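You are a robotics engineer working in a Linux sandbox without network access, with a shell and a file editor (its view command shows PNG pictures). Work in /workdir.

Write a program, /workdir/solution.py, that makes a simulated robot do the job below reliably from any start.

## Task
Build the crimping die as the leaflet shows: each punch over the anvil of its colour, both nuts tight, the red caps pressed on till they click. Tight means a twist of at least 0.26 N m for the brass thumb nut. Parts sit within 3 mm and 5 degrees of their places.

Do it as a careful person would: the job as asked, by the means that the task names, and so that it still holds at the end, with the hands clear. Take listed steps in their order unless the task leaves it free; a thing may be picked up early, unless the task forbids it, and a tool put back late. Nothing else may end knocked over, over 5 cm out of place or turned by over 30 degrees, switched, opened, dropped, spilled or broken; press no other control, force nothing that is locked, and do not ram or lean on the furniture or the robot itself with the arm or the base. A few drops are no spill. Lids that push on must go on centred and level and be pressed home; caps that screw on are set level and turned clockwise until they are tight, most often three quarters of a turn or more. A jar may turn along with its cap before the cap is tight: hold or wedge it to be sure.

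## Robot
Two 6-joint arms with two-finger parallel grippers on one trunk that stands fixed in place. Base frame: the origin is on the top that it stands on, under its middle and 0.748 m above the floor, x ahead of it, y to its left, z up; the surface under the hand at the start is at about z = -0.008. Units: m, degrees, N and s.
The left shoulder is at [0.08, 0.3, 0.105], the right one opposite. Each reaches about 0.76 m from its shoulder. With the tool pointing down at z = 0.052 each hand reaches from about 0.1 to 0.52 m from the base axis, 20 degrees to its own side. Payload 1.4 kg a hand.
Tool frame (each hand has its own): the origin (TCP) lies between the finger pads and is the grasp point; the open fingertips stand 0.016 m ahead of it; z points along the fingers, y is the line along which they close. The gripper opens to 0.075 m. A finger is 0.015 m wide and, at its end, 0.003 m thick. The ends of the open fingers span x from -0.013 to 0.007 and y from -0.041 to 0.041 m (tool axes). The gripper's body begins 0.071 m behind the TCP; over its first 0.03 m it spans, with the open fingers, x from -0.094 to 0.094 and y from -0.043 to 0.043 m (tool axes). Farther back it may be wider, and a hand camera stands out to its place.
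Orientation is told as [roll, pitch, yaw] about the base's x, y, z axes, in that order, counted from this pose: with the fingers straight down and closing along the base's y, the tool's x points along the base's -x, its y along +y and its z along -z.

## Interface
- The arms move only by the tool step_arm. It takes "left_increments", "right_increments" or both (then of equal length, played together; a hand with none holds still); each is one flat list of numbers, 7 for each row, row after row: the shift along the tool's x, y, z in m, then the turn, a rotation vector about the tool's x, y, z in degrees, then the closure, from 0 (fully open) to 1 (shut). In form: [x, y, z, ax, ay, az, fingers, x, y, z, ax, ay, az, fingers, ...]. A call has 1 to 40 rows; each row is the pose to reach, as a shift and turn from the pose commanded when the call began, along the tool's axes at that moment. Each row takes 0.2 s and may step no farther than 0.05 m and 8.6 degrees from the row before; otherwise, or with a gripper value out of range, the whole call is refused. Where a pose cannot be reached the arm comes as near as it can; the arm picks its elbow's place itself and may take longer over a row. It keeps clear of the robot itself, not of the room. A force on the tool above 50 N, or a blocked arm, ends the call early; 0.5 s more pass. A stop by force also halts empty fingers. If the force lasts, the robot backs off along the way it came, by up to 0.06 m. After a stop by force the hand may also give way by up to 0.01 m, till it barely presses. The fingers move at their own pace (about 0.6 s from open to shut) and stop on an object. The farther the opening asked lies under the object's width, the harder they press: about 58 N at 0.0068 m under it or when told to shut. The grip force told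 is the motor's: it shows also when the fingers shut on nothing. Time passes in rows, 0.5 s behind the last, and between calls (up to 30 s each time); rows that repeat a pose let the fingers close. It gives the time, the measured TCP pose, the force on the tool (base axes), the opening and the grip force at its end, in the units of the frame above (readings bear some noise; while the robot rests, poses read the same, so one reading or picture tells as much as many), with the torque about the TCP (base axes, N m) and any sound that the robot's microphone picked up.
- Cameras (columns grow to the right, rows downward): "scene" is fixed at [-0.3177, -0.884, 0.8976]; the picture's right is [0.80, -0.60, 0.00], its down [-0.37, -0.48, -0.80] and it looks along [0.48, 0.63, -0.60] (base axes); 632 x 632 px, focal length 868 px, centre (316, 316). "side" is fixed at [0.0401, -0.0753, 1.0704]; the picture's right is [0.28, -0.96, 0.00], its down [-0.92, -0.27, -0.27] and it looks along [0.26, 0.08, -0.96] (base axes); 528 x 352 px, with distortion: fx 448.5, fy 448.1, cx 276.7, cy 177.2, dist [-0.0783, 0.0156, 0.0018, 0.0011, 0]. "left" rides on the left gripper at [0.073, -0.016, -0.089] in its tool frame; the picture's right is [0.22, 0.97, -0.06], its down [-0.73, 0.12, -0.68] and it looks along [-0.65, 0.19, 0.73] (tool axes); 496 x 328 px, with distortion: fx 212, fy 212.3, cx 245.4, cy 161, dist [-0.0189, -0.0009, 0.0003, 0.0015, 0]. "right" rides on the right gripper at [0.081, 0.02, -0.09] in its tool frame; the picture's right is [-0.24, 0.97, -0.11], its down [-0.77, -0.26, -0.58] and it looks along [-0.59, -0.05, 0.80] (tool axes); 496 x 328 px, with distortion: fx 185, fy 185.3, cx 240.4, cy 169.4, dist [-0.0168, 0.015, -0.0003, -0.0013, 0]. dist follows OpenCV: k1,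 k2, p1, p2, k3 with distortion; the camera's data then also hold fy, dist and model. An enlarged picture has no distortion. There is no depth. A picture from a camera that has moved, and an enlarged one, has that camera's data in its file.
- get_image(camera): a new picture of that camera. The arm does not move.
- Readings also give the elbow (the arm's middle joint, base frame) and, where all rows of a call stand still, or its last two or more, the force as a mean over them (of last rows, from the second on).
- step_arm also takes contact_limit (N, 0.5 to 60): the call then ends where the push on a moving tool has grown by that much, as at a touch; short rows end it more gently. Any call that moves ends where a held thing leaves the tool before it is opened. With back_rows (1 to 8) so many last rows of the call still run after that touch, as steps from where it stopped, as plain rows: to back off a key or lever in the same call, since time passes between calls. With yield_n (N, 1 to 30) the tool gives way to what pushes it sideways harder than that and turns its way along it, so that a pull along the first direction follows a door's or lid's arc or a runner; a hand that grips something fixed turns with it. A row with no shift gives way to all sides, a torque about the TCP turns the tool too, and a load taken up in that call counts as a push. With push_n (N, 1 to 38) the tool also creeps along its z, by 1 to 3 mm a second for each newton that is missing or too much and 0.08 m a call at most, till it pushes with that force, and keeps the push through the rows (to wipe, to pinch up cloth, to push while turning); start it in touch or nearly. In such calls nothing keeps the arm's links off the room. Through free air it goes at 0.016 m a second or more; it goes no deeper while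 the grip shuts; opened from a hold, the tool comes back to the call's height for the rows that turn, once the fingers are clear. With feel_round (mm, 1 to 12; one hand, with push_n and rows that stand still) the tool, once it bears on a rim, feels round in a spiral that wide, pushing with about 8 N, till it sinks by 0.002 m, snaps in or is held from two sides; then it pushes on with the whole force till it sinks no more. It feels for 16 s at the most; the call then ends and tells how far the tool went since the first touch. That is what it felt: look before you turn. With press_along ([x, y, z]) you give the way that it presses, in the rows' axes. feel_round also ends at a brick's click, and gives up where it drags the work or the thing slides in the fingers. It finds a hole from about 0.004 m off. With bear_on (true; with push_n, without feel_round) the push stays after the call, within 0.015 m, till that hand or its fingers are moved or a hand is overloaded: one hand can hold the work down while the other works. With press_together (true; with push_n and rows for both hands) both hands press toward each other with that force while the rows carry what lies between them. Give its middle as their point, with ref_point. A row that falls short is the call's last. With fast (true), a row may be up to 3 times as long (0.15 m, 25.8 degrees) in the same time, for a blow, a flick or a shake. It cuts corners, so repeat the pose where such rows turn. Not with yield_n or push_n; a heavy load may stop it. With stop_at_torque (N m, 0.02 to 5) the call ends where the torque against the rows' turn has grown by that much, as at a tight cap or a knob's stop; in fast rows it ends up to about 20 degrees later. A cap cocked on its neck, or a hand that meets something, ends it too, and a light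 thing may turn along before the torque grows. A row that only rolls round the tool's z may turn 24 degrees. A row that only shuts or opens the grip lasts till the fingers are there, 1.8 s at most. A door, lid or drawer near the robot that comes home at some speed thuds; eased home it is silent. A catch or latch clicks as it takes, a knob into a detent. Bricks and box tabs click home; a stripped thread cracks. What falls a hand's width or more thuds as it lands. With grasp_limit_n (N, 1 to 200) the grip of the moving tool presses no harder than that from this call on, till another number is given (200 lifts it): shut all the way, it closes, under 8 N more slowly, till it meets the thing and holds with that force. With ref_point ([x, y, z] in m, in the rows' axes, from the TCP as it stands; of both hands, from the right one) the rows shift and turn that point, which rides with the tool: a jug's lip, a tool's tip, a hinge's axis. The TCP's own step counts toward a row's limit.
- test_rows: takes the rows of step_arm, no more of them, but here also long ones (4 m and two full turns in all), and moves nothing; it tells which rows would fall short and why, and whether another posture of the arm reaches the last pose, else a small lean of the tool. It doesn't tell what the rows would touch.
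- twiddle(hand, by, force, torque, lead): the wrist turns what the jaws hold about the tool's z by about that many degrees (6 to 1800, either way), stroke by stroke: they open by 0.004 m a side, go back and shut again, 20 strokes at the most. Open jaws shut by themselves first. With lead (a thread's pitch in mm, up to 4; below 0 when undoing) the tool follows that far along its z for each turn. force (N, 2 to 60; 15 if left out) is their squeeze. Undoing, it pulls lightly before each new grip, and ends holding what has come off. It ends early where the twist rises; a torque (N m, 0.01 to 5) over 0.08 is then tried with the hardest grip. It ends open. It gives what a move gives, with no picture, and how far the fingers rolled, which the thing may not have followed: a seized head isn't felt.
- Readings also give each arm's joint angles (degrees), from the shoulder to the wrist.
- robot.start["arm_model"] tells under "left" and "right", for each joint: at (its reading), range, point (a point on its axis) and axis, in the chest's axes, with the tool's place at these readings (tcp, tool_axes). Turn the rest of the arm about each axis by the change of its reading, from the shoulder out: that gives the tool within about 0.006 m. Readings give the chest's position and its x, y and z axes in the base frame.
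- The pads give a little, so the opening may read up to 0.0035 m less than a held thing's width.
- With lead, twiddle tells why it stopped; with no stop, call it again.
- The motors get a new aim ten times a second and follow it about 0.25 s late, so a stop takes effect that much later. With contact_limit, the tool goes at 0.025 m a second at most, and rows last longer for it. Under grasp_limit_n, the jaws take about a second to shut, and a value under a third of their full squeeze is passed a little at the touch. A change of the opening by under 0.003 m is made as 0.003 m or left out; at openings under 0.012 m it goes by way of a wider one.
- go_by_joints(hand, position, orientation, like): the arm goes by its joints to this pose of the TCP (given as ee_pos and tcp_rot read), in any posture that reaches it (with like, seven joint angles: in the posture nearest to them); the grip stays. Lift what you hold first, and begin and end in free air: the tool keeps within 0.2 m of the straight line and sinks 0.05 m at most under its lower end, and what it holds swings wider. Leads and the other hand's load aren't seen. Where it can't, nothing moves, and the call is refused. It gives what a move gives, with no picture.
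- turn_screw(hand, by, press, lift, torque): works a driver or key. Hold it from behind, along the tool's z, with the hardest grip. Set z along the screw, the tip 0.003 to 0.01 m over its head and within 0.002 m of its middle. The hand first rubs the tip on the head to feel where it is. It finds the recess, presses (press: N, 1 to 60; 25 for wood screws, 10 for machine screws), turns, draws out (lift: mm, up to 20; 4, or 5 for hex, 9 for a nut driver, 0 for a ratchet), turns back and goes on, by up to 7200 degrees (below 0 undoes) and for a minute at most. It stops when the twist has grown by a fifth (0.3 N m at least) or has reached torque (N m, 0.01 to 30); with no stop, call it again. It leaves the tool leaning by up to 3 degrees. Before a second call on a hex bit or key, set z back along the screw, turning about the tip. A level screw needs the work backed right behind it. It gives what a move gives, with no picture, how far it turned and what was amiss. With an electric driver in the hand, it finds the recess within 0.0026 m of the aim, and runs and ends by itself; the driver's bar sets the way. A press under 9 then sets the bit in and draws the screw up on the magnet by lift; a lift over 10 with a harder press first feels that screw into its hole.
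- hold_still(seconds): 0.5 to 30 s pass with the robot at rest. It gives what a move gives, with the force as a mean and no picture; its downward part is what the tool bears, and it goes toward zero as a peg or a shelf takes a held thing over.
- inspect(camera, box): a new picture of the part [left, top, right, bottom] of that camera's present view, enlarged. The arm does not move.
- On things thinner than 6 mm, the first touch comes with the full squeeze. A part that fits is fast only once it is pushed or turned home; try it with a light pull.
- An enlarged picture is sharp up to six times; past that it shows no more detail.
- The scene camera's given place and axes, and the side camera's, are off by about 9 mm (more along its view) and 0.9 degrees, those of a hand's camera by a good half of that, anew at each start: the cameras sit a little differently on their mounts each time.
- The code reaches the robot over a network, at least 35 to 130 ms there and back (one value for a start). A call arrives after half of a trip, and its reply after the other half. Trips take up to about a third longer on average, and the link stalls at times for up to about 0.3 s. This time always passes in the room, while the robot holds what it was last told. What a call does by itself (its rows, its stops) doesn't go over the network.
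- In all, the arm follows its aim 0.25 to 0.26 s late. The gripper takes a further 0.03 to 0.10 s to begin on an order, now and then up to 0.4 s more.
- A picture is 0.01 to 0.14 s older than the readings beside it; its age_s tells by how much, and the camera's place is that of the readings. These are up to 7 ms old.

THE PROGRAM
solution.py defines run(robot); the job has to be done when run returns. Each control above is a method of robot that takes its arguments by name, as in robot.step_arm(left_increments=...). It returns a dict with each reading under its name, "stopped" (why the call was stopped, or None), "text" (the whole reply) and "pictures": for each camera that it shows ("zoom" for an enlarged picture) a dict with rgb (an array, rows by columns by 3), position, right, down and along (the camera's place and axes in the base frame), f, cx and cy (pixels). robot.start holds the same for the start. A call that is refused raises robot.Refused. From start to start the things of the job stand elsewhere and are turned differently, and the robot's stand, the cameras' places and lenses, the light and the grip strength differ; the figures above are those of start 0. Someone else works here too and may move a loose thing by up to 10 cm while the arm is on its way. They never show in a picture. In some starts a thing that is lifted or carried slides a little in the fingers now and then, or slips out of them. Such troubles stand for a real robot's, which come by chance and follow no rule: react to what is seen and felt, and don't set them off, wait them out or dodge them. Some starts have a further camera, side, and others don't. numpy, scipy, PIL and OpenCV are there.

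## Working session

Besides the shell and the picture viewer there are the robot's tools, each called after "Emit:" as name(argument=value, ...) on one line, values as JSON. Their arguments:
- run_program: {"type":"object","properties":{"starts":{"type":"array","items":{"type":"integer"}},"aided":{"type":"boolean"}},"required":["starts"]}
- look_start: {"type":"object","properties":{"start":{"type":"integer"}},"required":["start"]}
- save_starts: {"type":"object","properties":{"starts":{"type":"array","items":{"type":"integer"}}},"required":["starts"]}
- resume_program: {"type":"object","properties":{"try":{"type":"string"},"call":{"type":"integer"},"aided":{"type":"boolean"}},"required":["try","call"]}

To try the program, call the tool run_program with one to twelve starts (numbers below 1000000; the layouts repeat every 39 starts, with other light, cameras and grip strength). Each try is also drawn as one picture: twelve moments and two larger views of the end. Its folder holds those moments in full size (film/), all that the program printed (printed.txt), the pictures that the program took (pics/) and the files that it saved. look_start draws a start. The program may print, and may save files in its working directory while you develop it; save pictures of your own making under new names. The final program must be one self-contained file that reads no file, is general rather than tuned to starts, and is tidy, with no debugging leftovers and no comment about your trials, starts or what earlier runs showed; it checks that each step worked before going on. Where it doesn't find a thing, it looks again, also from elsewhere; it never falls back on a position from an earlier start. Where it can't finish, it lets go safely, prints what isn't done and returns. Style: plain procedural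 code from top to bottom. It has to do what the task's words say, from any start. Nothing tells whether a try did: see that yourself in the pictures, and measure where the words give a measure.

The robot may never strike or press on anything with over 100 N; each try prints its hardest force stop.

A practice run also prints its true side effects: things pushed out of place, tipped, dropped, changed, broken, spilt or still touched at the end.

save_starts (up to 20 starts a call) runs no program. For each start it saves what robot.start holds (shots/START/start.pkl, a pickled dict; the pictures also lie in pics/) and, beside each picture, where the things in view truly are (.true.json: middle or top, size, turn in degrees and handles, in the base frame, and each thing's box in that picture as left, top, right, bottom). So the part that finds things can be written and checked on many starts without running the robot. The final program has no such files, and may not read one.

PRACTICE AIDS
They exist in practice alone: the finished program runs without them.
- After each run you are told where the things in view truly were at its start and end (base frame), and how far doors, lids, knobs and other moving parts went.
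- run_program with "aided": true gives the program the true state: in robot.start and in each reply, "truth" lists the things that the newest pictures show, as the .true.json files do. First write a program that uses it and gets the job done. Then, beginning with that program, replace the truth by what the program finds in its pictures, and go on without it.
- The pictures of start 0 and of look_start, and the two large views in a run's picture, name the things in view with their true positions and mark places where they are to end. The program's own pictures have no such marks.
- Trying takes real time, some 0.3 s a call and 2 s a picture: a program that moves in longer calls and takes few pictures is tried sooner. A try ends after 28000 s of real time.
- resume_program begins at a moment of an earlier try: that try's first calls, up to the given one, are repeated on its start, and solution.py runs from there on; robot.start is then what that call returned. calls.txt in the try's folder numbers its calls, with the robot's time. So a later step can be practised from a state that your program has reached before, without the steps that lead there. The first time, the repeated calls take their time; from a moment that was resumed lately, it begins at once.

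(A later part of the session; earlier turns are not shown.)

```bash
cd /workdir; ls; ls src dev; wc -l src/*.py dev/*.py
```

```text
build.py
dev
mont.py
pics
runs
shots
solution.py
src
start0
tl.py
dev:
__pycache__
cal.py
cover.py
geo.py
harness.py
kin.py
m_asm.py
m_asm2.py
m_cap.py
m_fric.py
m_nut.py
m_sweep.py
mot.py
obs.pkl
offl.py
show.py
sol.py
t1.py
t10.py
t11.py
t2.py
t3.py
t4.py
t5.py
t6.py
t7.py
t8.py
t9.py
vis.py

src:
a_geometry.py
b_shapes.py
c_vision.py
d_motion.py
e_calibrate.py
f_survey.py
g_plan.py
h_handle.py
i_assemble.py
   192 src/a_geometry.py
    95 src/b_shapes.py
   227 src/c_vision.py
   222 src/d_motion.py
   114 src/e_calibrate.py
    50 src/f_survey.py
    67 src/g_plan.py
    69 src/h_handle.py
   112 src/i_assemble.py
    52 dev/cal.py
    21 dev/cover.py
    27 dev/geo.py
    63 dev/harness.py
    45 dev/kin.py
    25 dev/m_asm.py
    18 dev/m_asm2.py
    26 dev/m_cap.py
    20 dev/m_fric.py
    21 dev/m_nut.py
    14 dev/m_sweep.py
    38 dev/mot.py
    24 dev/offl.py
    18 dev/show.py
  1148 dev/sol.py
    17 dev/t1.py
    24 dev/t10.py
     8 dev/t11.py
    20 dev/t2.py
    26 dev/t3.py
    23 dev/t4.py
    19 dev/t5.py
    15 dev/t6.py
    27 dev/t7.py
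    34 dev/t8.py
    15 dev/t9.py
   110 dev/vis.py
  3046 total
```

```bash
cd /workdir; cat build.py; cat src/a_geometry.py src/b_shapes.py
```

```text
"""build.py [devmain.py] : concatenates src/*.py (+ a dev main) into solution.py"""
import glob,sys
s=''.join(open(f).read() for f in sorted(glob.glob('/workdir/src/[a-z]_*.py')))
open('/workdir/dev/sol.py','w').write(s)
for a in sys.argv[1:]: s+='\n\n'+open(a).read()
open('/workdir/solution.py','w').write(s)
compile(s,'solution.py','exec')
"""Builds the crimping die.

The arms calibrate themselves on the die shoe, find the parts by fitting their
edges in the hand cameras' pictures, and set them in the leaflet's order.
Poses are 4 x 4 matrices in a world frame whose plane z = 0 is the bench top.
Shapes are drawn in millimetres; everything else is in metres and radians.
"""
from functools import lru_cache
from types import SimpleNamespace

import cv2
import numpy as np
from numpy.linalg import inv, norm
from scipy.spatial.transform import Rotation

S = SimpleNamespace()


# ---------------------------------------------------------------- poses

def turn(axis, angle):
    angle = np.asarray(angle, float)
    i, j = (axis + 1) % 3, (axis + 2) % 3
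    T = np.zeros(angle.shape + (4, 4))
    T[..., axis, axis] = T[..., 3, 3] = 1
    T[..., i, i] = T[..., j, j] = np.cos(angle)
    T[..., j, i] = np.sin(angle)
    T[..., i, j] = -np.sin(angle)
    return T


def shift(x=0.0, y=0.0, z=0.0):
    p = np.stack(np.broadcast_arrays(x, y, z), -1)
    T = np.tile(np.eye(4), p.shape[:-1] + (1, 1))
    T[..., :3, 3] = p
    return T


def scaled(s):
    return np.diag([s, s, s, 1.0])


def vec(T):
    """A pose as its shift and rotation vector."""
    return np.concatenate([T[..., :3, 3], Rotation.from_matrix(T[..., :3, :3]).as_rotvec()], -1)


def unvec(v):
    v = np.array(v, float)
    T = shift(v[..., 0], v[..., 1], v[..., 2])
    T[..., :3, :3] = Rotation.from_rotvec(v[..., 3:]).as_matrix()
    return T


def flat(x, y, yaw=0.0):
    return shift(x, y) @ turn(2, yaw)


def yaw_of(T):
    return np.arctan2(T[1, 0] - T[0, 1], T[0, 0] + T[1, 1])


def tilt_of(T):
    return np.arctan2(norm(T[:2, 2]), T[2, 2])


def apply(T, p):
    return p @ np.swapaxes(T[..., :3, :3], -1, -2) + (T[:3, 3] if T.ndim == 2 else T[..., None, :3, 3])


def unit(v):
    return v / (norm(v, axis=-1, keepdims=True) + 1e-12)


# ---------------------------------------------------------------- the arms

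SIDE = {"left": 1, "right": -1}
OTHER = {"left": "right", "right": "left"}
UPPER_ARM, FOREARM, WRIST, CRANK = 0.264, 0.25224, 0.074, np.radians(103.76)
DOWN = np.diag([-1.0, 1, -1, 1])
TOOL = DOWN @ shift(0.044, 0, 0.1663)
JOINT_LOW = np.radians([-148, -88, 34, -88, -88, -118])
JOINT_HIGH = np.radians([148, 118, 175, 88, 88, 118])
STIFFNESS = np.array([80, 80, 80, 10, 10, 10.0])
SAG = np.radians([0, 1.15, 1.25, 5.0, 6.7, 0])
# How far an arm's foot (6), its joint zeros (5) and its camera (6) may be off.
ERROR_SPREAD = np.r_[0.012, 0.006, 0.006, np.radians([0.5, 0.7, 0.7, 0.7, 0.7, 4, 3, 3]),
                     0.004, 0.004, 0.006, np.radians([0.5, 0.5, 0.5])]


def foot(hand):
    return shift(0.06, 0.3 * SIDE[hand], 0.1051)


def links(hand, q):
    """Frames of shoulder, elbow, wrist and tool at joint angles q."""
    a = np.moveaxis(np.asarray(q), -1, 0)
    shoulder = foot(hand) @ turn(2, a[0]) @ shift(0.02)
    elbow = shoulder @ turn(1, a[1]) @ shift(z=UPPER_ARM)
    wrist = elbow @ turn(1, a[2] - CRANK) @ shift(FOREARM) @ turn(1, a[3] + CRANK - np.pi)
    tool = wrist @ shift(z=-WRIST) @ turn(0, a[4]) @ turn(2, a[5]) @ TOOL
    return shoulder, elbow, wrist, tool


def solve_arm(hand, T):
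    """Joint angles for a tool pose as the robot reads it; out of range if it is too far."""
    M = inv(foot(hand)) @ T @ inv(TOOL)
    swing = np.arctan2(M[..., 1, 3], M[..., 0, 3])
    M = turn(2, -swing) @ M
    pitch = np.arctan2(M[..., 0, 2], M[..., 2, 2])
    r = M[..., 0, 3] - 0.02 + WRIST * np.sin(pitch)
    z = M[..., 2, 3] + WRIST * np.cos(pitch)
    c = (UPPER_ARM ** 2 + r * r + z * z - FOREARM ** 2) / (2 * UPPER_ARM * np.hypot(r, z))
    lift = np.arctan2(r, z) - np.arccos(np.clip(c, -1, 1))
    bend = np.arctan2(UPPER_ARM * np.cos(lift) - z, r - UPPER_ARM * np.sin(lift)) + CRANK - lift
    bend = np.where(c > 0.99, -1, bend)
    return np.stack([swing, lift, bend, pitch + np.pi - lift - bend,
                     -np.arcsin(np.clip(M[..., 1, 2], -1, 1)),
                     np.arctan2(M[..., 1, 0], M[..., 1, 1])], -1)


def joint_room(q):
    """Degrees left to the nearest joint limit, or till the wrist nears the arm's own axis."""
    out = UPPER_ARM * np.sin(q[..., 1]) + FOREARM * np.cos(q[..., 1] + q[..., 2] - CRANK) - 0.04
    return np.degrees(np.minimum(np.minimum(q - JOINT_LOW, JOINT_HIGH - q).min(-1), out / UPPER_ARM))


def sag(q):
    """How far the joints give under the arm's weight, by each one's lever."""
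    a = np.moveaxis(q, -1, 0)
    pitch = a[1] + a[2] + a[3] - np.pi
    fore = FOREARM * np.cos(a[1] + a[2] - CRANK)
    return SAG * np.stack([0 * fore, UPPER_ARM * np.sin(a[1]) + fore, fore - WRIST * np.sin(pitch),
                           -(WRIST + 0.04 * np.cos(a[4])) * np.sin(pitch),
                           -0.04 * np.sin(a[4]) * np.cos(pitch), 0 * fore], -1)


def mount(hand, errors):
    return shift(z=0.006) @ foot(hand) @ unvec(errors[:6]) @ inv(foot(hand))


def true_links(hand, q, errors=None):
    errors = S.errors[hand] if errors is None else errors
    return mount(hand, errors) @ np.array(links(hand, q + np.r_[0, errors[6:11]] + sag(q)))


def true_tool(hand, q, errors=None):
    return true_links(hand, q, errors)[3]


def joints_for(hand, T):
    """The joint readings at which the tool truly stands at T."""
    errors = S.errors[hand]
    q = solve_arm(hand, inv(mount(hand, errors)) @ T) - np.r_[0, errors[6:11]]
    return q - sag(q - sag(q))


def lens(hand, errors=None):
    """The hand camera's pose in its tool's frame."""
    return S.bracket[hand] @ unvec((S.errors[hand] if errors is None else errors)[11:])


def read_tool(hand):
    T = shift(*S.reading[hand + "_ee_pos"])
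    T[:3, :3] = Rotation.from_euler("xyz", S.reading[hand + "_tcp_rot"], degrees=True).as_matrix()
    return T @ DOWN


def joints_now(hand):
    return solve_arm(hand, read_tool(hand))


def tool_now(hand):
    return true_tool(hand, joints_now(hand))


def joints_aimed(hand):
    return solve_arm(hand, S.aim[hand])


def tool_aimed(hand):
    return true_tool(hand, joints_aimed(hand))


def opening(hand):
    return S.reading[hand + "_width"]


def jacobian(hand, q):
    """How the tool shifts and turns, in the base's axes, with each joint."""
    T, moved = links(hand, q)[3], links(hand, q + 1e-5 * np.eye(6))[3]
    return np.c_[(moved - T)[:, :3, 3], vec(moved @ inv(T))[:, 3:]].T / 1e-5


# ---------------------------------------------------------------- shapes

def rect(hx, hy, z, x=0, y=0):
    return np.array([[x - hx, y - hy, z], [x + hx, y - hy, z], [x + hx, y + hy, z], [x - hx, y + hy, z]], float)


def ring(r, z, x=0, y=0):
    a = np.arange(32) * np.pi / 16
    return np.stack([x + 1.003 * r * np.cos(a), y + 1.003 * r * np.sin(a), np.full(32, float(z))], 1)


def box(hx, hy, z0, z1, x=0, y=0, ends=(1, 1)):
    return rect(hx, hy, z0, x, y), rect(hx, hy, z1, x, y), ends


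def cone(r0, r1, z0, z1, x=0, y=0, ends=(1, 1)):
    return ring(r0, z0, x, y), ring(r1, z1, x, y), ends


def both(make):
    return make(-1) + make(1)


def shape(solids, rims=(), step=1.0, wire=0.0):
    """Edge samples, hull planes and collision blocks of convex solids with holes' rims.

    A solid is its lower and upper polygon and whether each shows as an edge.
    With wire, the rims are the middle lines of wire of that radius.
    """
    edges, hulls, blocks = [], [], []
    up = np.array([0, 0, 1.0])
    for low, high, ends in solids:
        low2, high2 = np.roll(low, -1, 0), np.roll(high, -1, 0)
        side = unit(np.cross(high2 - low, high - low2))
        corners, normals = np.vstack([low, high]) / 1000, np.vstack([side, up, -up])
        hulls.append(np.c_[normals, (corners @ normals.T).max(0)])
        half = np.ptp(corners, axis=0) / 2
        blocks.append((shift(*corners.min(0) + half), half, half[0] * (len(low) > 4)))
        for i in range(len(low)):
            edges += [(low[i], low2[i], side[i], -up, True, 0)] * ends[0]
            edges += [(high[i], high2[i], side[i], up, True, 0)] * ends[1]
            edges += [(low[i], high[i], side[i], side[i - 1], len(low) == 4, 0)]
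    for rim in rims:
        edges += [(a, b, up, up, True, w) for w in {wire, -wire} for a, b in zip(rim, np.roll(rim, -1, 0))]
    a, b, n1, n2, sharp, thick = (np.array(column) for column in zip(*edges))
    count = np.maximum(1, np.round(norm(b - a, axis=1) / step)).astype(int)
    k = np.repeat(np.arange(len(count)), count)
    t = np.concatenate([(np.arange(n) + 0.5) / n for n in count])
    corners = [np.vstack(solid[:2]) / 1000 for solid in solids]
    lowest, highest = np.vstack(corners).min(0), np.vstack(corners).max(0)
    return SimpleNamespace(
        points=(a[k] + (b - a)[k] * t[:, None]) / 1000, steps=((b - a) / count[:, None])[k] / 1000,
        n1=n1[k], n2=n2[k], sharp=sharp[k], wire=thick[k] / 1000, hulls=hulls, blocks=blocks,
        corners=corners, rims=[rim / 1000 for rim in rims], middle=(lowest + highest) / 2,
        size=highest - lowest, radius=norm(np.vstack(corners) - (lowest + highest) / 2, axis=1).max())


PILLAR, POCKET, STUD, PIN, PIN_ROW = 68, 14, 36, 24, -34
PINS = both(lambda g: [cone(2.45, 2.45, 20, 28, g * PIN, PIN_ROW), cone(2.45, 1.35, 28, 29, g * PIN, PIN_ROW, (0, 1))])
SHAPES = {
    "shoe": shape([box(89.8, 47.85, 0, 20)] + PINS
                  + both(lambda g: [cone(7.96, 7.96, 20, 98.3, g * PILLAR),
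                                    cone(7.96, 6, 98.3, 100.4, g * PILLAR, ends=(0, 1))]),
                  both(lambda g: [rect(8.9, 11.85, 20, g * POCKET)]), 2),
    "anvil": shape([box(8, 11, 0, 22), (rect(8, 11, 22), rect(2.5, 7, 28.5), (0, 1)),
                    box(2.5, 7, 28.5, 32, ends=(0, 1))]),
    "guide": shape([box(32, 7, 0, 14)] + both(lambda g: [box(1, 7, 14, 18, g * x) for x in (9.5, 18.5)]),
                   both(lambda g: [ring(3.15, 14, g * PIN)])),
    "collar": shape([cone(13, 13, 0, 18)], [ring(8.55, 18)]),
    "spring": shape([cone(13.25, 13.25, 4, 28, ends=(0, 0))], [ring(11.16, 31.7), ring(11.16, 2.2)], wire=2.2),
    "plate": shape([box(83.9, 19.9, 0, 16)] + both(lambda g: [cone(2.7, 2.7, 16, 42, g * STUD)]),
                   both(lambda g: [ring(8.8, 16, g * PILLAR), rect(5.8, 7.8, 16, g * POCKET)]), 1.5),
    "punch": shape([(rect(3.8, 5.4, 0), rect(5, 7, 8), (1, 0)), box(5, 7, 8, 31, ends=(0, 0)),
                    box(7.9, 10.9, 31, 41)]),
    "bridge": shape([box(45.9, 13.9, 10, 18), cone(8.5, 8.5, 24, 28)] + both(lambda g: [box(9.9, 13.9, 0, 10, g * STUD)]),
                    both(lambda g: [ring(3.7, 18, g * STUD)])),
    "nut": shape([cone(6.5, 6.5, 0, 6), cone(12.1, 12.1, 6, 18)], [ring(3.45, 18)]),
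    "cap": shape([cone(12, 12, 0, 12), cone(12, 10, 12, 14, ends=(0, 1))]),
}
SHAPES["spring"].blocks = [(shift(z=0.017), np.array([0.0134, 0.0134, 0.017]), 0.0134)]


@lru_cache(maxsize=None)
def fingers(gap_mm):
    """The two fingers in the tool's frame; only their outlines show."""
    solids = []
    for g in (-1, 1):
        cuts = [rect((6.05 - back) / 2, (outer - inner) / 2, z, (6.05 + back) / 2, g * (gap_mm + outer + inner) / 2)
                for z, back, inner, outer in ((-59.2, -70.2, 3.7, 27.5), (-12, -29.7, 0.7, 7.7), (14.8, -5.9, -0.17, 2.9))]
        solids += [(cuts[0], cuts[1], (0, 0)), (cuts[1], cuts[2], (0, 1))]
    both_fingers = shape(solids)
    both_fingers.sharp[:] = False
    return both_fingers
```

```bash
cd /workdir; cat src/c_vision.py src/d_motion.py
```

```text
# ---------------------------------------------------------------- pictures and edge fitting

def camera_pose(data):
    T = shift(*data["position"])
    T[:3, :3] = Rotation.from_matrix(np.array([data["right"], data["down"], data["along"]]).T).as_matrix()
    return T


def take_picture(hand, window):
    """An undistorted picture of a window of the hand camera, with the arm's readings."""
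    data = S.robot.inspect(camera=hand, box=[int(round(v)) for v in window])["pictures"]["zoom"]
    return SimpleNamespace(hand=hand, q=joints_now(hand), gap=opening(hand), rgb=data["rgb"], f=data["f"],
                           centre=np.array([data["cx"], data["cy"]]) - 0.5,
                           size=np.array(data["rgb"].shape[1::-1]), maps={})


def picture_of(hand, points, margin):
    """A picture just wide enough for these points and a margin, or None if they are out of view."""
    data = S.cameras[hand]
    size = np.array(data["rgb"].shape[1::-1])
    P = apply(inv(tool_now(hand) @ lens(hand)), points)
    depth = np.maximum(P[:, 2:], 0.02)
    u, pad = P[:, :2] / depth * data["f"] + [data["cx"], data["cy"]], margin / depth * data["f"]
    low, high = np.maximum((u - pad).min(0), 0), np.minimum((u + pad).max(0), size)
    if (high - low < 12).any():
        return None
    half = size * np.clip(((high - low) / size).max(), 1 / 6, 1) / 2
    middle = np.clip((low + high) / 2, half, size - half)
    return take_picture(hand, np.r_[middle - half, middle + half])


def eye(pic):
    return true_tool(pic.hand, pic.q) @ lens(pic.hand)


def project(pic, P):
    return P[..., :2] / np.maximum(P[..., 2:], 1e-3) * pic.f + pic.centre


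def on_plane(pic, u, z):
    """Where the rays of pixels u meet the level plane at height z."""
    C = eye(pic)
    rays = np.concatenate([(u - pic.centre) / pic.f, np.ones_like(u[..., :1])], -1) @ C[:3, :3].T
    return C[:3, 3] + rays * ((z - C[2, 3]) / np.minimum(rays[..., 2:], -1e-3))


def inside(pic, u, border=3):
    return ((u > border) & (u < pic.size - 1 - border)).all(-1)


def sample(image, u):
    u = u.astype(np.float32)
    return cv2.remap(image, u[..., 0], u[..., 1], cv2.INTER_LINEAR, borderMode=cv2.BORDER_REPLICATE)


def log_image(pic):
    if "log" not in pic.maps:
        pic.maps["log"] = np.log(cv2.GaussianBlur(pic.rgb.astype(np.float32), (0, 0), 0.7) + 40)
    return pic.maps["log"]


def edge_maps(pic, level):
    """How clearly an edge of each of twelve directions runs through each pixel."""
    if level not in pic.maps:
        image = log_image(pic)
        for _ in range(level):
            image = cv2.pyrDown(image)
        gx, gy = cv2.Sobel(image, -1, 1, 0) / 8, cv2.Sobel(image, -1, 0, 1) / 8
        xx, xy, yy = (gx * gx).sum(2), (gx * gy).sum(2), (gy * gy).sum(2)
        angles = np.arange(12, dtype=np.float32) * np.float32(np.pi / 12)
        g = [np.sqrt(abs(xx * c * c + 2 * xy * c * s + yy * s * s)) for c, s in zip(np.cos(angles), np.sin(angles))]
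        maps = [np.maximum(g[i] - 1.5 * g[i - 6] - 0.004, 0) / (g[i] + 0.04) for i in range(12)]
        pic.maps[level] = np.pad([cv2.GaussianBlur(m, (0, 0), 0.6) for m in maps], ((0, 0), (1, 1), (1, 1)))
    return pic.maps[level]


def hidden(hulls, viewpoint, points, grow):
    """Which points lie behind or in any of the convex hulls."""
    result = np.zeros(len(points), bool)
    for hull in hulls:
        rate = (points - viewpoint) @ hull[:, :3].T
        entering = rate < 0
        t = (hull[:, 3] + grow - hull[:, :3] @ viewpoint) / np.where(entering, rate - 1e-12, rate + 1e-12)
        result |= np.where(entering, t, 0).max(1, initial=0) < np.where(entering, 1, t).min(1, initial=1)
    return result


def edge_points(form, T, idx):
    p = form.points[idx]
    if form.wire.any():
        p = p + form.wire[idx, None] * unit(np.cross(form.steps[idx], p - inv(T)[:3, 3]))
    return p


def visible(form, T, screens=()):
    """The edge samples that show, for a shape at T in the camera's frame."""
    viewpoint = inv(T)[:3, 3]
    v = unit(viewpoint - form.points)
    a, b = (v * form.n1).sum(1), (v * form.n2).sum(1)
    idx = np.flatnonzero(np.where(form.sharp, np.maximum(a, b) > 0.03, a * b < 0))
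    idx = idx[~hidden(form.hulls, viewpoint, edge_points(form, T, idx), -1e-4)]
    for other, place, grow in screens:
        idx = idx[~hidden(other.hulls, inv(place)[:3, 3], apply(inv(place) @ T, edge_points(form, T, idx)), grow)]
    return idx


def finger_screen(pic, grow=0.0008):
    return fingers(round(pic.gap * 2000) / 2), inv(lens(pic.hand)), grow


def outline(pic, form, T, idx):
    """Edge samples in space and in the picture, with their normals and lengths there."""
    P = apply(T, edge_points(form, T, idx))
    u = project(pic, P)
    along = project(pic, P + form.steps[idx] @ T[:3, :3].T) - u
    return P, u, unit(along)[:, ::-1] * [1, -1], norm(along, axis=1)


def slide_search(pic, form, T, reach, level, screens=()):
    """Slides the shape over the picture by up to reach pixels; gives the best score and pose."""
    maps, k = edge_maps(pic, level), 2 ** level
    steps = np.arange(-int(reach / k + 1), int(reach / k + 1) + 1)
    idx = visible(form, T, screens)
    if len(idx) < 12:
        return 0.0, T
    P, u, normal, length = outline(pic, form, T, idx[::len(idx) // 250 + 1])
    weight = length * P[:, 2] ** 2 / norm(P, axis=1)
    direction = np.round(np.arctan2(normal[:, 1], normal[:, 0]) * 12 / np.pi).astype(int) % 12
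    cell = np.round(u / k).astype(int) + 1
    x = np.clip(cell[:, :1] + steps, 0, maps.shape[2] - 1)
    y = np.clip(cell[:, 1:] + steps, 0, maps.shape[1] - 1)
    scores = np.tensordot((weight / weight.sum()).astype(np.float32),
                          maps[direction[:, None, None], y[:, :, None], x[:, None, :]], 1)
    row, column = np.unravel_index(scores.argmax(), scores.shape)
    middle = P.mean(0)
    moved = middle + np.array([steps[column], steps[row], 0]) * k / pic.f * middle[2]
    return float(scores[row, column]), unvec(np.r_[0, 0, 0, np.cross(unit(middle), unit(moved))]) @ T


def edge_offsets(pic, u, normal, reach):
    """How far along each normal the likeliest edge lies, and how much it counts."""
    s = np.arange(-np.ceil(reach) - 2, np.ceil(reach) + 3)
    profile = sample(log_image(pic), u[:, None] + normal[:, None] * s[:, None])
    slope = norm(np.exp(profile[:, 2:]) - np.exp(profile[:, :-2]), axis=2)
    a, b, c = slope[:, :-2], slope[:, 1:-1], slope[:, 2:]
    contrast = norm(profile[:, 3:-1] - profile[:, 1:-3], axis=2) / 2 * ((b >= a) & (b > c))
    best = np.arange(len(u)), (contrast / (contrast + 0.08) * np.exp(-(s[2:-2] / reach) ** 2)).argmax(1)
    offset = s[2:-2][best[1]] + np.clip((a - c)[best] / np.minimum(2 * (a - 2 * b + c)[best], -1e-6), -0.5, 0.5)
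    weight = contrast[best] ** 2 / (contrast[best] ** 2 + 0.025 ** 2)
    return offset, weight * inside(pic, u + normal * offset[:, None])


def within(millimetres, degrees):
    """A prior on a pose: how far it may shift along and turn about each of its own axes."""
    return np.diag(np.r_[np.full(3, 0.001) * millimetres, np.full(3, np.pi / 180) * degrees] ** -2)


def fit_edges(pic, form, T, reach, screens=(), prior=within(20, 12), expected=None):
    """Draws the shape onto the picture's edges. Gives its pose, how well that is
    pinned down (info) and the share of its edges that were found (quality)."""
    start = T if expected is None else expected
    for n, r in enumerate([r for r in reach * 0.75 ** np.arange(12) if r > 2.5] + [2.5] * 3):
        if n % 2 == 0:
            idx = visible(form, T, screens)
        P, u, normal, length = outline(pic, form, T, idx)
        length = np.minimum(length / 8, 1) * inside(pic, u)
        if np.count_nonzero(length) < 12:
            return SimpleNamespace(T=start, info=prior, quality=0.0, shown=0.0)
        offset, weight = edge_offsets(pic, u, normal, r)
        G = np.c_[normal, -(normal * P[:, :2]).sum(1) / P[:, 2]] * pic.f / P[:, 2:] @ T[:3, :3]
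        J, drift, step = np.c_[G, np.cross(form.points[idx], G)], vec(inv(start) @ T), np.zeros(6)
        for _ in range(4):
            w = length * weight / (1 + ((offset - J @ step) / (0.35 * r)) ** 2) ** 2
            info = (J.T * w) @ J + prior
            step = np.linalg.solve(info, (J.T * w) @ offset - prior @ drift)
        T = T @ unvec(step)
    found = (length * weight * (abs(offset - J @ step) < 1.2)).sum()
    return SimpleNamespace(T=T, info=info, quality=found / length.sum(),
                           shown=np.count_nonzero(length) / max(len(visible(form, T)), 1))


def pose_of(thing):
    for hand in SIDE:
        if S.held[hand] is thing:
            return tool_now(hand) @ S.in_hand[hand]
    return thing.pose


def corners_of(thing):
    return apply(pose_of(thing), np.vstack(SHAPES[thing.kind].corners) * S.scale)


def middle_of(thing):
    return apply(pose_of(thing), SHAPES[thing.kind].middle * S.scale)


def screens_for(pic, thing):
    """The fingers and those other things that may stand before this one."""
    view = inv(eye(pic))
    target, screens = apply(view, middle_of(thing)), [finger_screen(pic)]
    for other in S.things:
        at = apply(view, middle_of(other))
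        span = SHAPES[other.kind].radius / norm(at) + SHAPES[thing.kind].radius / norm(target)
        if other is not thing and norm(unit(at) - unit(target)) < span:
            screens.append((SHAPES[other.kind], view @ pose_of(other) @ scaled(S.scale), 0.0006))
    return screens


def fit_thing(pic, thing, doubt, prior):
    """Fits a thing within doubt of where it is believed to be; the fit gets its pose in the world."""
    form, screens = SHAPES[thing.kind], screens_for(pic, thing)
    expected = inv(eye(pic)) @ pose_of(thing) @ scaled(S.scale)
    per_metre = pic.f / norm(apply(expected, form.middle))
    level = int(np.clip(np.log2(per_metre * 0.0008), 0, 3))
    T = slide_search(pic, form, expected, doubt * per_metre, level, screens)[1] if doubt else expected
    fit = fit_edges(pic, form, T, 4 + 0.0008 * per_metre, screens, prior, expected)
    fit.pose, fit.pic = eye(pic) @ fit.T @ scaled(1 / S.scale), pic
    return fit


def look_at(hand, thing, doubt, prior):
    pic = picture_of(hand, corners_of(thing), doubt + 0.003)
    if pic is None:
        return SimpleNamespace(quality=0.0, shown=0.0)
    return fit_thing(pic, thing, doubt, prior)


# ---------------------------------------------------------------- keeping clear

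PARKED = 0.8


def upright_block(x, y, hx, hy, height, rounding=0.0):
    return shift(x, y, height / 2), np.array([hx, hy, height / 2]), rounding


def robot_blocks():
    """The robot's mast and the feet of its arms, as (pose, half size, rounding)."""
    blocks = [upright_block(0, 0, 0.062, 0.062, 0.065, 0.062), upright_block(0, 0, 0.05, 0.05, 0.12, 0.05),
              (shift(-0.11, 0, 0.39) @ turn(1, -0.36), np.array([0.034, 0.034, 0.32]), 0.034)]
    for hand in SIDE:
        x, y = (mount(hand, S.errors[hand]) @ foot(hand))[:2, 3]
        blocks += [upright_block(x, y, 0.046, 0.101, 0.01), upright_block(x, y, 0.042, 0.042, 0.07, 0.04),
                   (shift(x, y, 0.115), np.array([0.058, 0.058, 0.045]), 0.058)]
    return blocks


def blocks_of(thing):
    return [(thing.pose @ shift(*T[:3, 3] * (S.scale - 1)) @ T, half * S.scale, rounding * S.scale)
            for T, half, rounding in SHAPES[thing.kind].blocks]


def obstacles(hand, but=(), parked=False):
    """All that this hand has to keep clear of, with the other arm as it stands or parked."""
    blocks = robot_blocks() + S.unexplored
    for thing in S.things:
        if not any(thing is other for other in (*but, *S.held.values())):
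            blocks += blocks_of(thing)
    other = OTHER[hand]
    q = folded(SIDE[other] * PARKED) if parked else joints_aimed(other)
    centres, radii = arm_balls(other, q[None], opening(other))
    blocks += [(shift(*c), np.full(3, r + 0.015), r + 0.015) for c, r in zip(centres[0], radii) if r > 0.017]
    return blocks + [(true_tool(other, q) @ shift(-0.04, 0, -0.035), np.array([0.07, 0.08, 0.07]), 0.03)]


@lru_cache(maxsize=None)
def gripper_balls(gap_mm):
    """Balls (x, y, z, radius) that cover the fingers and the gripper's body."""
    balls = []
    for z in (15.5, 11, 6, 0, -6, -12, -20, -28, -38, -48, -58):
        back, thick = np.interp(z, [-58, -44, 16], [-94, -61, -5]), np.interp(z, [-58, -12, 16], [25, 7.5, 3])
        for x in np.linspace(6.5, back, int((6.5 - back) / (7 if z > -15 else 12)) + 2):
            balls += [(x, g * (gap_mm / 2 + y), z, 0) for g in (-1, 1) for y in (0, thick)]
    balls += [(x, y, -77, 15) for x in np.linspace(-82, -5, 6) for y in np.linspace(-32, 32, 5)]
    balls += [(-44, 0, z, 33) for z in (-108, -138, -166)] + [(-78, 0, -102, 16)]
    return np.array(balls) / 1000


def arm_balls(hand, qs, gap):
    """Centres and radii of the balls that cover an arm, for each of the postures qs."""
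    shoulder, elbow, wrist, tool = true_links(hand, qs)
    camera = apply(lens(hand), np.array([0, 0, -0.013]))
    balls = np.vstack([gripper_balls(round(gap * 1000)), np.r_[camera, 0.019],
                       np.linspace([0, 0, -0.115, 0.009], np.r_[camera, 0.009], 6)])
    parts, radii = [apply(tool, balls[:, :3])], [balls[:, 3]]
    parts.append(apply(wrist, np.array([[0, 0, 0], [0.06, 0, -WRIST]])))
    radii.append([0.048, 0.043])
    for a, b, shares in ((elbow, wrist, (0, 0.2, 0.4, 0.6, 0.8)), (shoulder, elbow, (0.5, 0.75))):
        parts.append(np.stack([a[:, :3, 3] + t * (b - a)[:, :3, 3] for t in shares], 1))
        radii.append([0.05] * len(shares))
    return np.concatenate(parts, 1), np.concatenate(radii)


def distance_to(blocks, points, radii, most=0.03):
    """For each row of points, the least gap between its balls and the blocks, up to most."""
    gaps = np.full(len(points), most)
    low, high = (points - radii[:, None]).min(1) - most, (points + radii[:, None]).max(1) + most
    for T, half, rounding in blocks:
        span = abs(T[:3, :3]) @ half
        near = np.flatnonzero(((low < T[:3, 3] + span) & (high > T[:3, 3] - span)).all(1))
        if len(near):
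            d = abs((points[near] - T[:3, 3]) @ T[:3, :3]) - half + [rounding, rounding, 0]
            across = np.hypot(np.maximum(d[..., 0], 0), np.maximum(d[..., 1], 0)) - rounding
            across += np.minimum(np.maximum(d[..., 0], d[..., 1]), 0)
            gap = np.hypot(np.maximum(across, 0), np.maximum(d[..., 2], 0))
            gap += np.minimum(np.maximum(across, d[..., 2]), 0)
            gaps[near] = np.minimum(gaps[near], (gap - radii).min(1))
    return gaps


def clearance(hand, qs, blocks, gap, load=None):
    """The least gap between the arm, with the points of its load, and the blocks or the bench."""
    points, radii = arm_balls(hand, qs, gap)
    points, radii = points[:, :-2], radii[:-2]
    if load is not None:
        points = np.concatenate([points, apply(true_tool(hand, qs), load)], 1)
        radii = np.r_[radii, np.zeros(len(load))]
    return np.minimum(distance_to(blocks, points, radii), (points[..., 2] - radii).min(1))


def load_of(hand):
    """Points of the held part in the tool's frame."""
    thing = S.held[hand]
    return None if thing is None else apply(S.in_hand[hand], SHAPES[thing.kind].points[::6] * S.scale)


# ---------------------------------------------------------------- moving

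def play(hand, aims, **options):
    """Moves through tool poses as the robot reads them. False if the robot stopped on the way."""
    aims = np.array(aims)
    while len(aims):
        rows = vec(inv(S.aim[hand]) @ aims[:40])
        rows[:, 3:] = np.degrees(rows[:, 3:])
        n = int(np.argmax(np.r_[norm(rows[:, 3:], axis=1) > 150, True]))
        rows = np.c_[rows[:n], np.full(n, S.closure[hand])]
        S.reading = S.robot.step_arm(**{hand + "_increments": rows.ravel().tolist()}, **options)
        S.aim[hand], aims = aims[n - 1], aims[n:]
        if S.reading["stopped"]:
            S.stop = S.reading["stopped"]
            take_aim(hand)
            return False
    return True


def take_aim(hand):
    """Makes the pose where the tool stands the commanded one."""
    S.aim[hand] = read_tool(hand)
    try:
        S.reading = S.robot.go_by_joints(hand=hand, position=list(S.reading[hand + "_ee_pos"]),
                                         orientation=list(S.reading[hand + "_tcp_rot"]))
    except S.robot.Refused:
        pass


def joint_line(hand, q0, q1, step=0.04, angle=7.5):
    """Postures from q0 to q1, no more than a row's shift and turn apart."""
    fine = links(hand, np.linspace(q0, q1, 21))[3]
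    rate = vec(inv(fine[:-1]) @ fine[1:]) * 20
    n = int(max(norm(rate[:, :3], axis=1).max() / step, np.degrees(norm(rate[:, 3:], axis=1).max()) / angle)) + 1
    return np.linspace(q0, q1, n + 1)[1:]


def tool_line(A, B, step, angle=6.0):
    """Tool poses on the straight way from A to B."""
    way = vec(inv(A) @ B)
    n = int(max(norm(way[:3]) / step, np.degrees(norm(way[3:])) / angle)) + 1
    return A @ unvec(np.linspace(0, 1, n + 1)[1:, None] * way)


def follow(hand, poses, **options):
    """Moves the true tool through these poses."""
    qs = joints_for(hand, np.array(poses))
    if joint_room(qs).min() < -3:
        return False
    return play(hand, links(hand, np.clip(qs, JOINT_LOW, JOINT_HIGH))[3], **options)


def glide(hand, T, step=0.012, **options):
    return follow(hand, tool_line(tool_aimed(hand), T, step), **options)


def set_fingers(hand, gap):
    S.closure[hand] = float(np.clip(1 - gap / 0.075, 0, 1))
    return play(hand, [S.aim[hand]] * 2)


def raised(hand, q, by):
    """The posture that has the tool higher, leaning outward as far as that needs."""
    higher = joints_for(hand, shift(z=by) @ true_tool(hand, q))
    if higher[2] < JOINT_LOW[2]:
        higher = q - [0, by / 0.45, 0, 0, 0, 0]
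    return np.clip(higher, JOINT_LOW + 0.02, JOINT_HIGH - 0.02)


def folded(swing, roll=0.0):
    return np.r_[swing, np.radians([-22, 92, 76, 0]), roll]


def find_way(hand, q0, q1, blocks):
    """Postures that lead from q0 to q1 clear of everything, or None. Ways are grown from both ends till two meet."""
    gap, load = max(opening(hand), 0.075 * (1 - S.closure[hand])), load_of(hand)
    ends = np.array([q0, q1])
    room_at_ends = clearance(hand, ends, blocks, gap, load)

    def free(a, b):
        fine = joint_line(hand, a, b, 0.01, 3)
        from_ends = norm(fine[:, None] - ends, axis=2) * 0.04
        wanted = np.minimum(0.014, (room_at_ends + from_ends).min(1) - 0.001)
        return all((clearance(hand, fine[part], blocks, gap, load) >= wanted[part]).all()
                   for part in (np.s_[::-6], np.s_[:]))

    def length(stops):
        return sum(len(joint_line(hand, a, b, 0.01, 3)) + 1 for a, b in zip(stops, stops[1:]))

    trees, tried = [[[q0]], [[q1]]], set()
    for n in range(-1, 40):
        for tree, q in zip(trees, ends) if n >= 0 else ():
            way = tree[-1] if n < 6 else tree[S.random.integers(len(tree))]
            if n < 6:
                new = ([raised(hand, q, by) for by in (0.025, 0.05, 0.09, 0.14)] + [folded(q[0], q[5]), folded(0)])[n]
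            else:
                new = way[-1] + S.random.normal(0, 0.5, 6) * S.random.uniform(0.1, 1) * [1, 0.6, 0.6, 0.6, 0.3, 1]
            if joint_room(new) > 0 and free(way[-1], new):
                tree.append([q, new] if free(q, new) else way + [new])
        routes = {(i, j): a + b[::-1] for i, a in enumerate(trees[0]) for j, b in enumerate(trees[1])}
        for i, j in sorted(set(routes) - tried, key=lambda key: length(routes[key]))[:12]:
            stops = routes[i, j]
            if free(trees[0][i][-1], trees[1][j][-1]):
                return np.vstack([joint_line(hand, a, b) for a, b in zip(stops, stops[1:])])
        tried = set(routes)
    return None


def travel(hand, q):
    """Goes to the posture q round whatever is in the way."""
    way = find_way(hand, joints_aimed(hand), q, obstacles(hand))
    if way is None:
        return False
    last = way[-2] if len(way) > 1 else joints_aimed(hand)
    return play(hand, links(hand, np.vstack([way[:-1], q + 0.3 * (last - q), q]))[3])


def park(hand):
    """Folds the arm out of the other's way."""
    q = folded(SIDE[hand] * PARKED)
    return abs(joints_aimed(hand) - q).max() < 0.01 or travel(hand, q)
```

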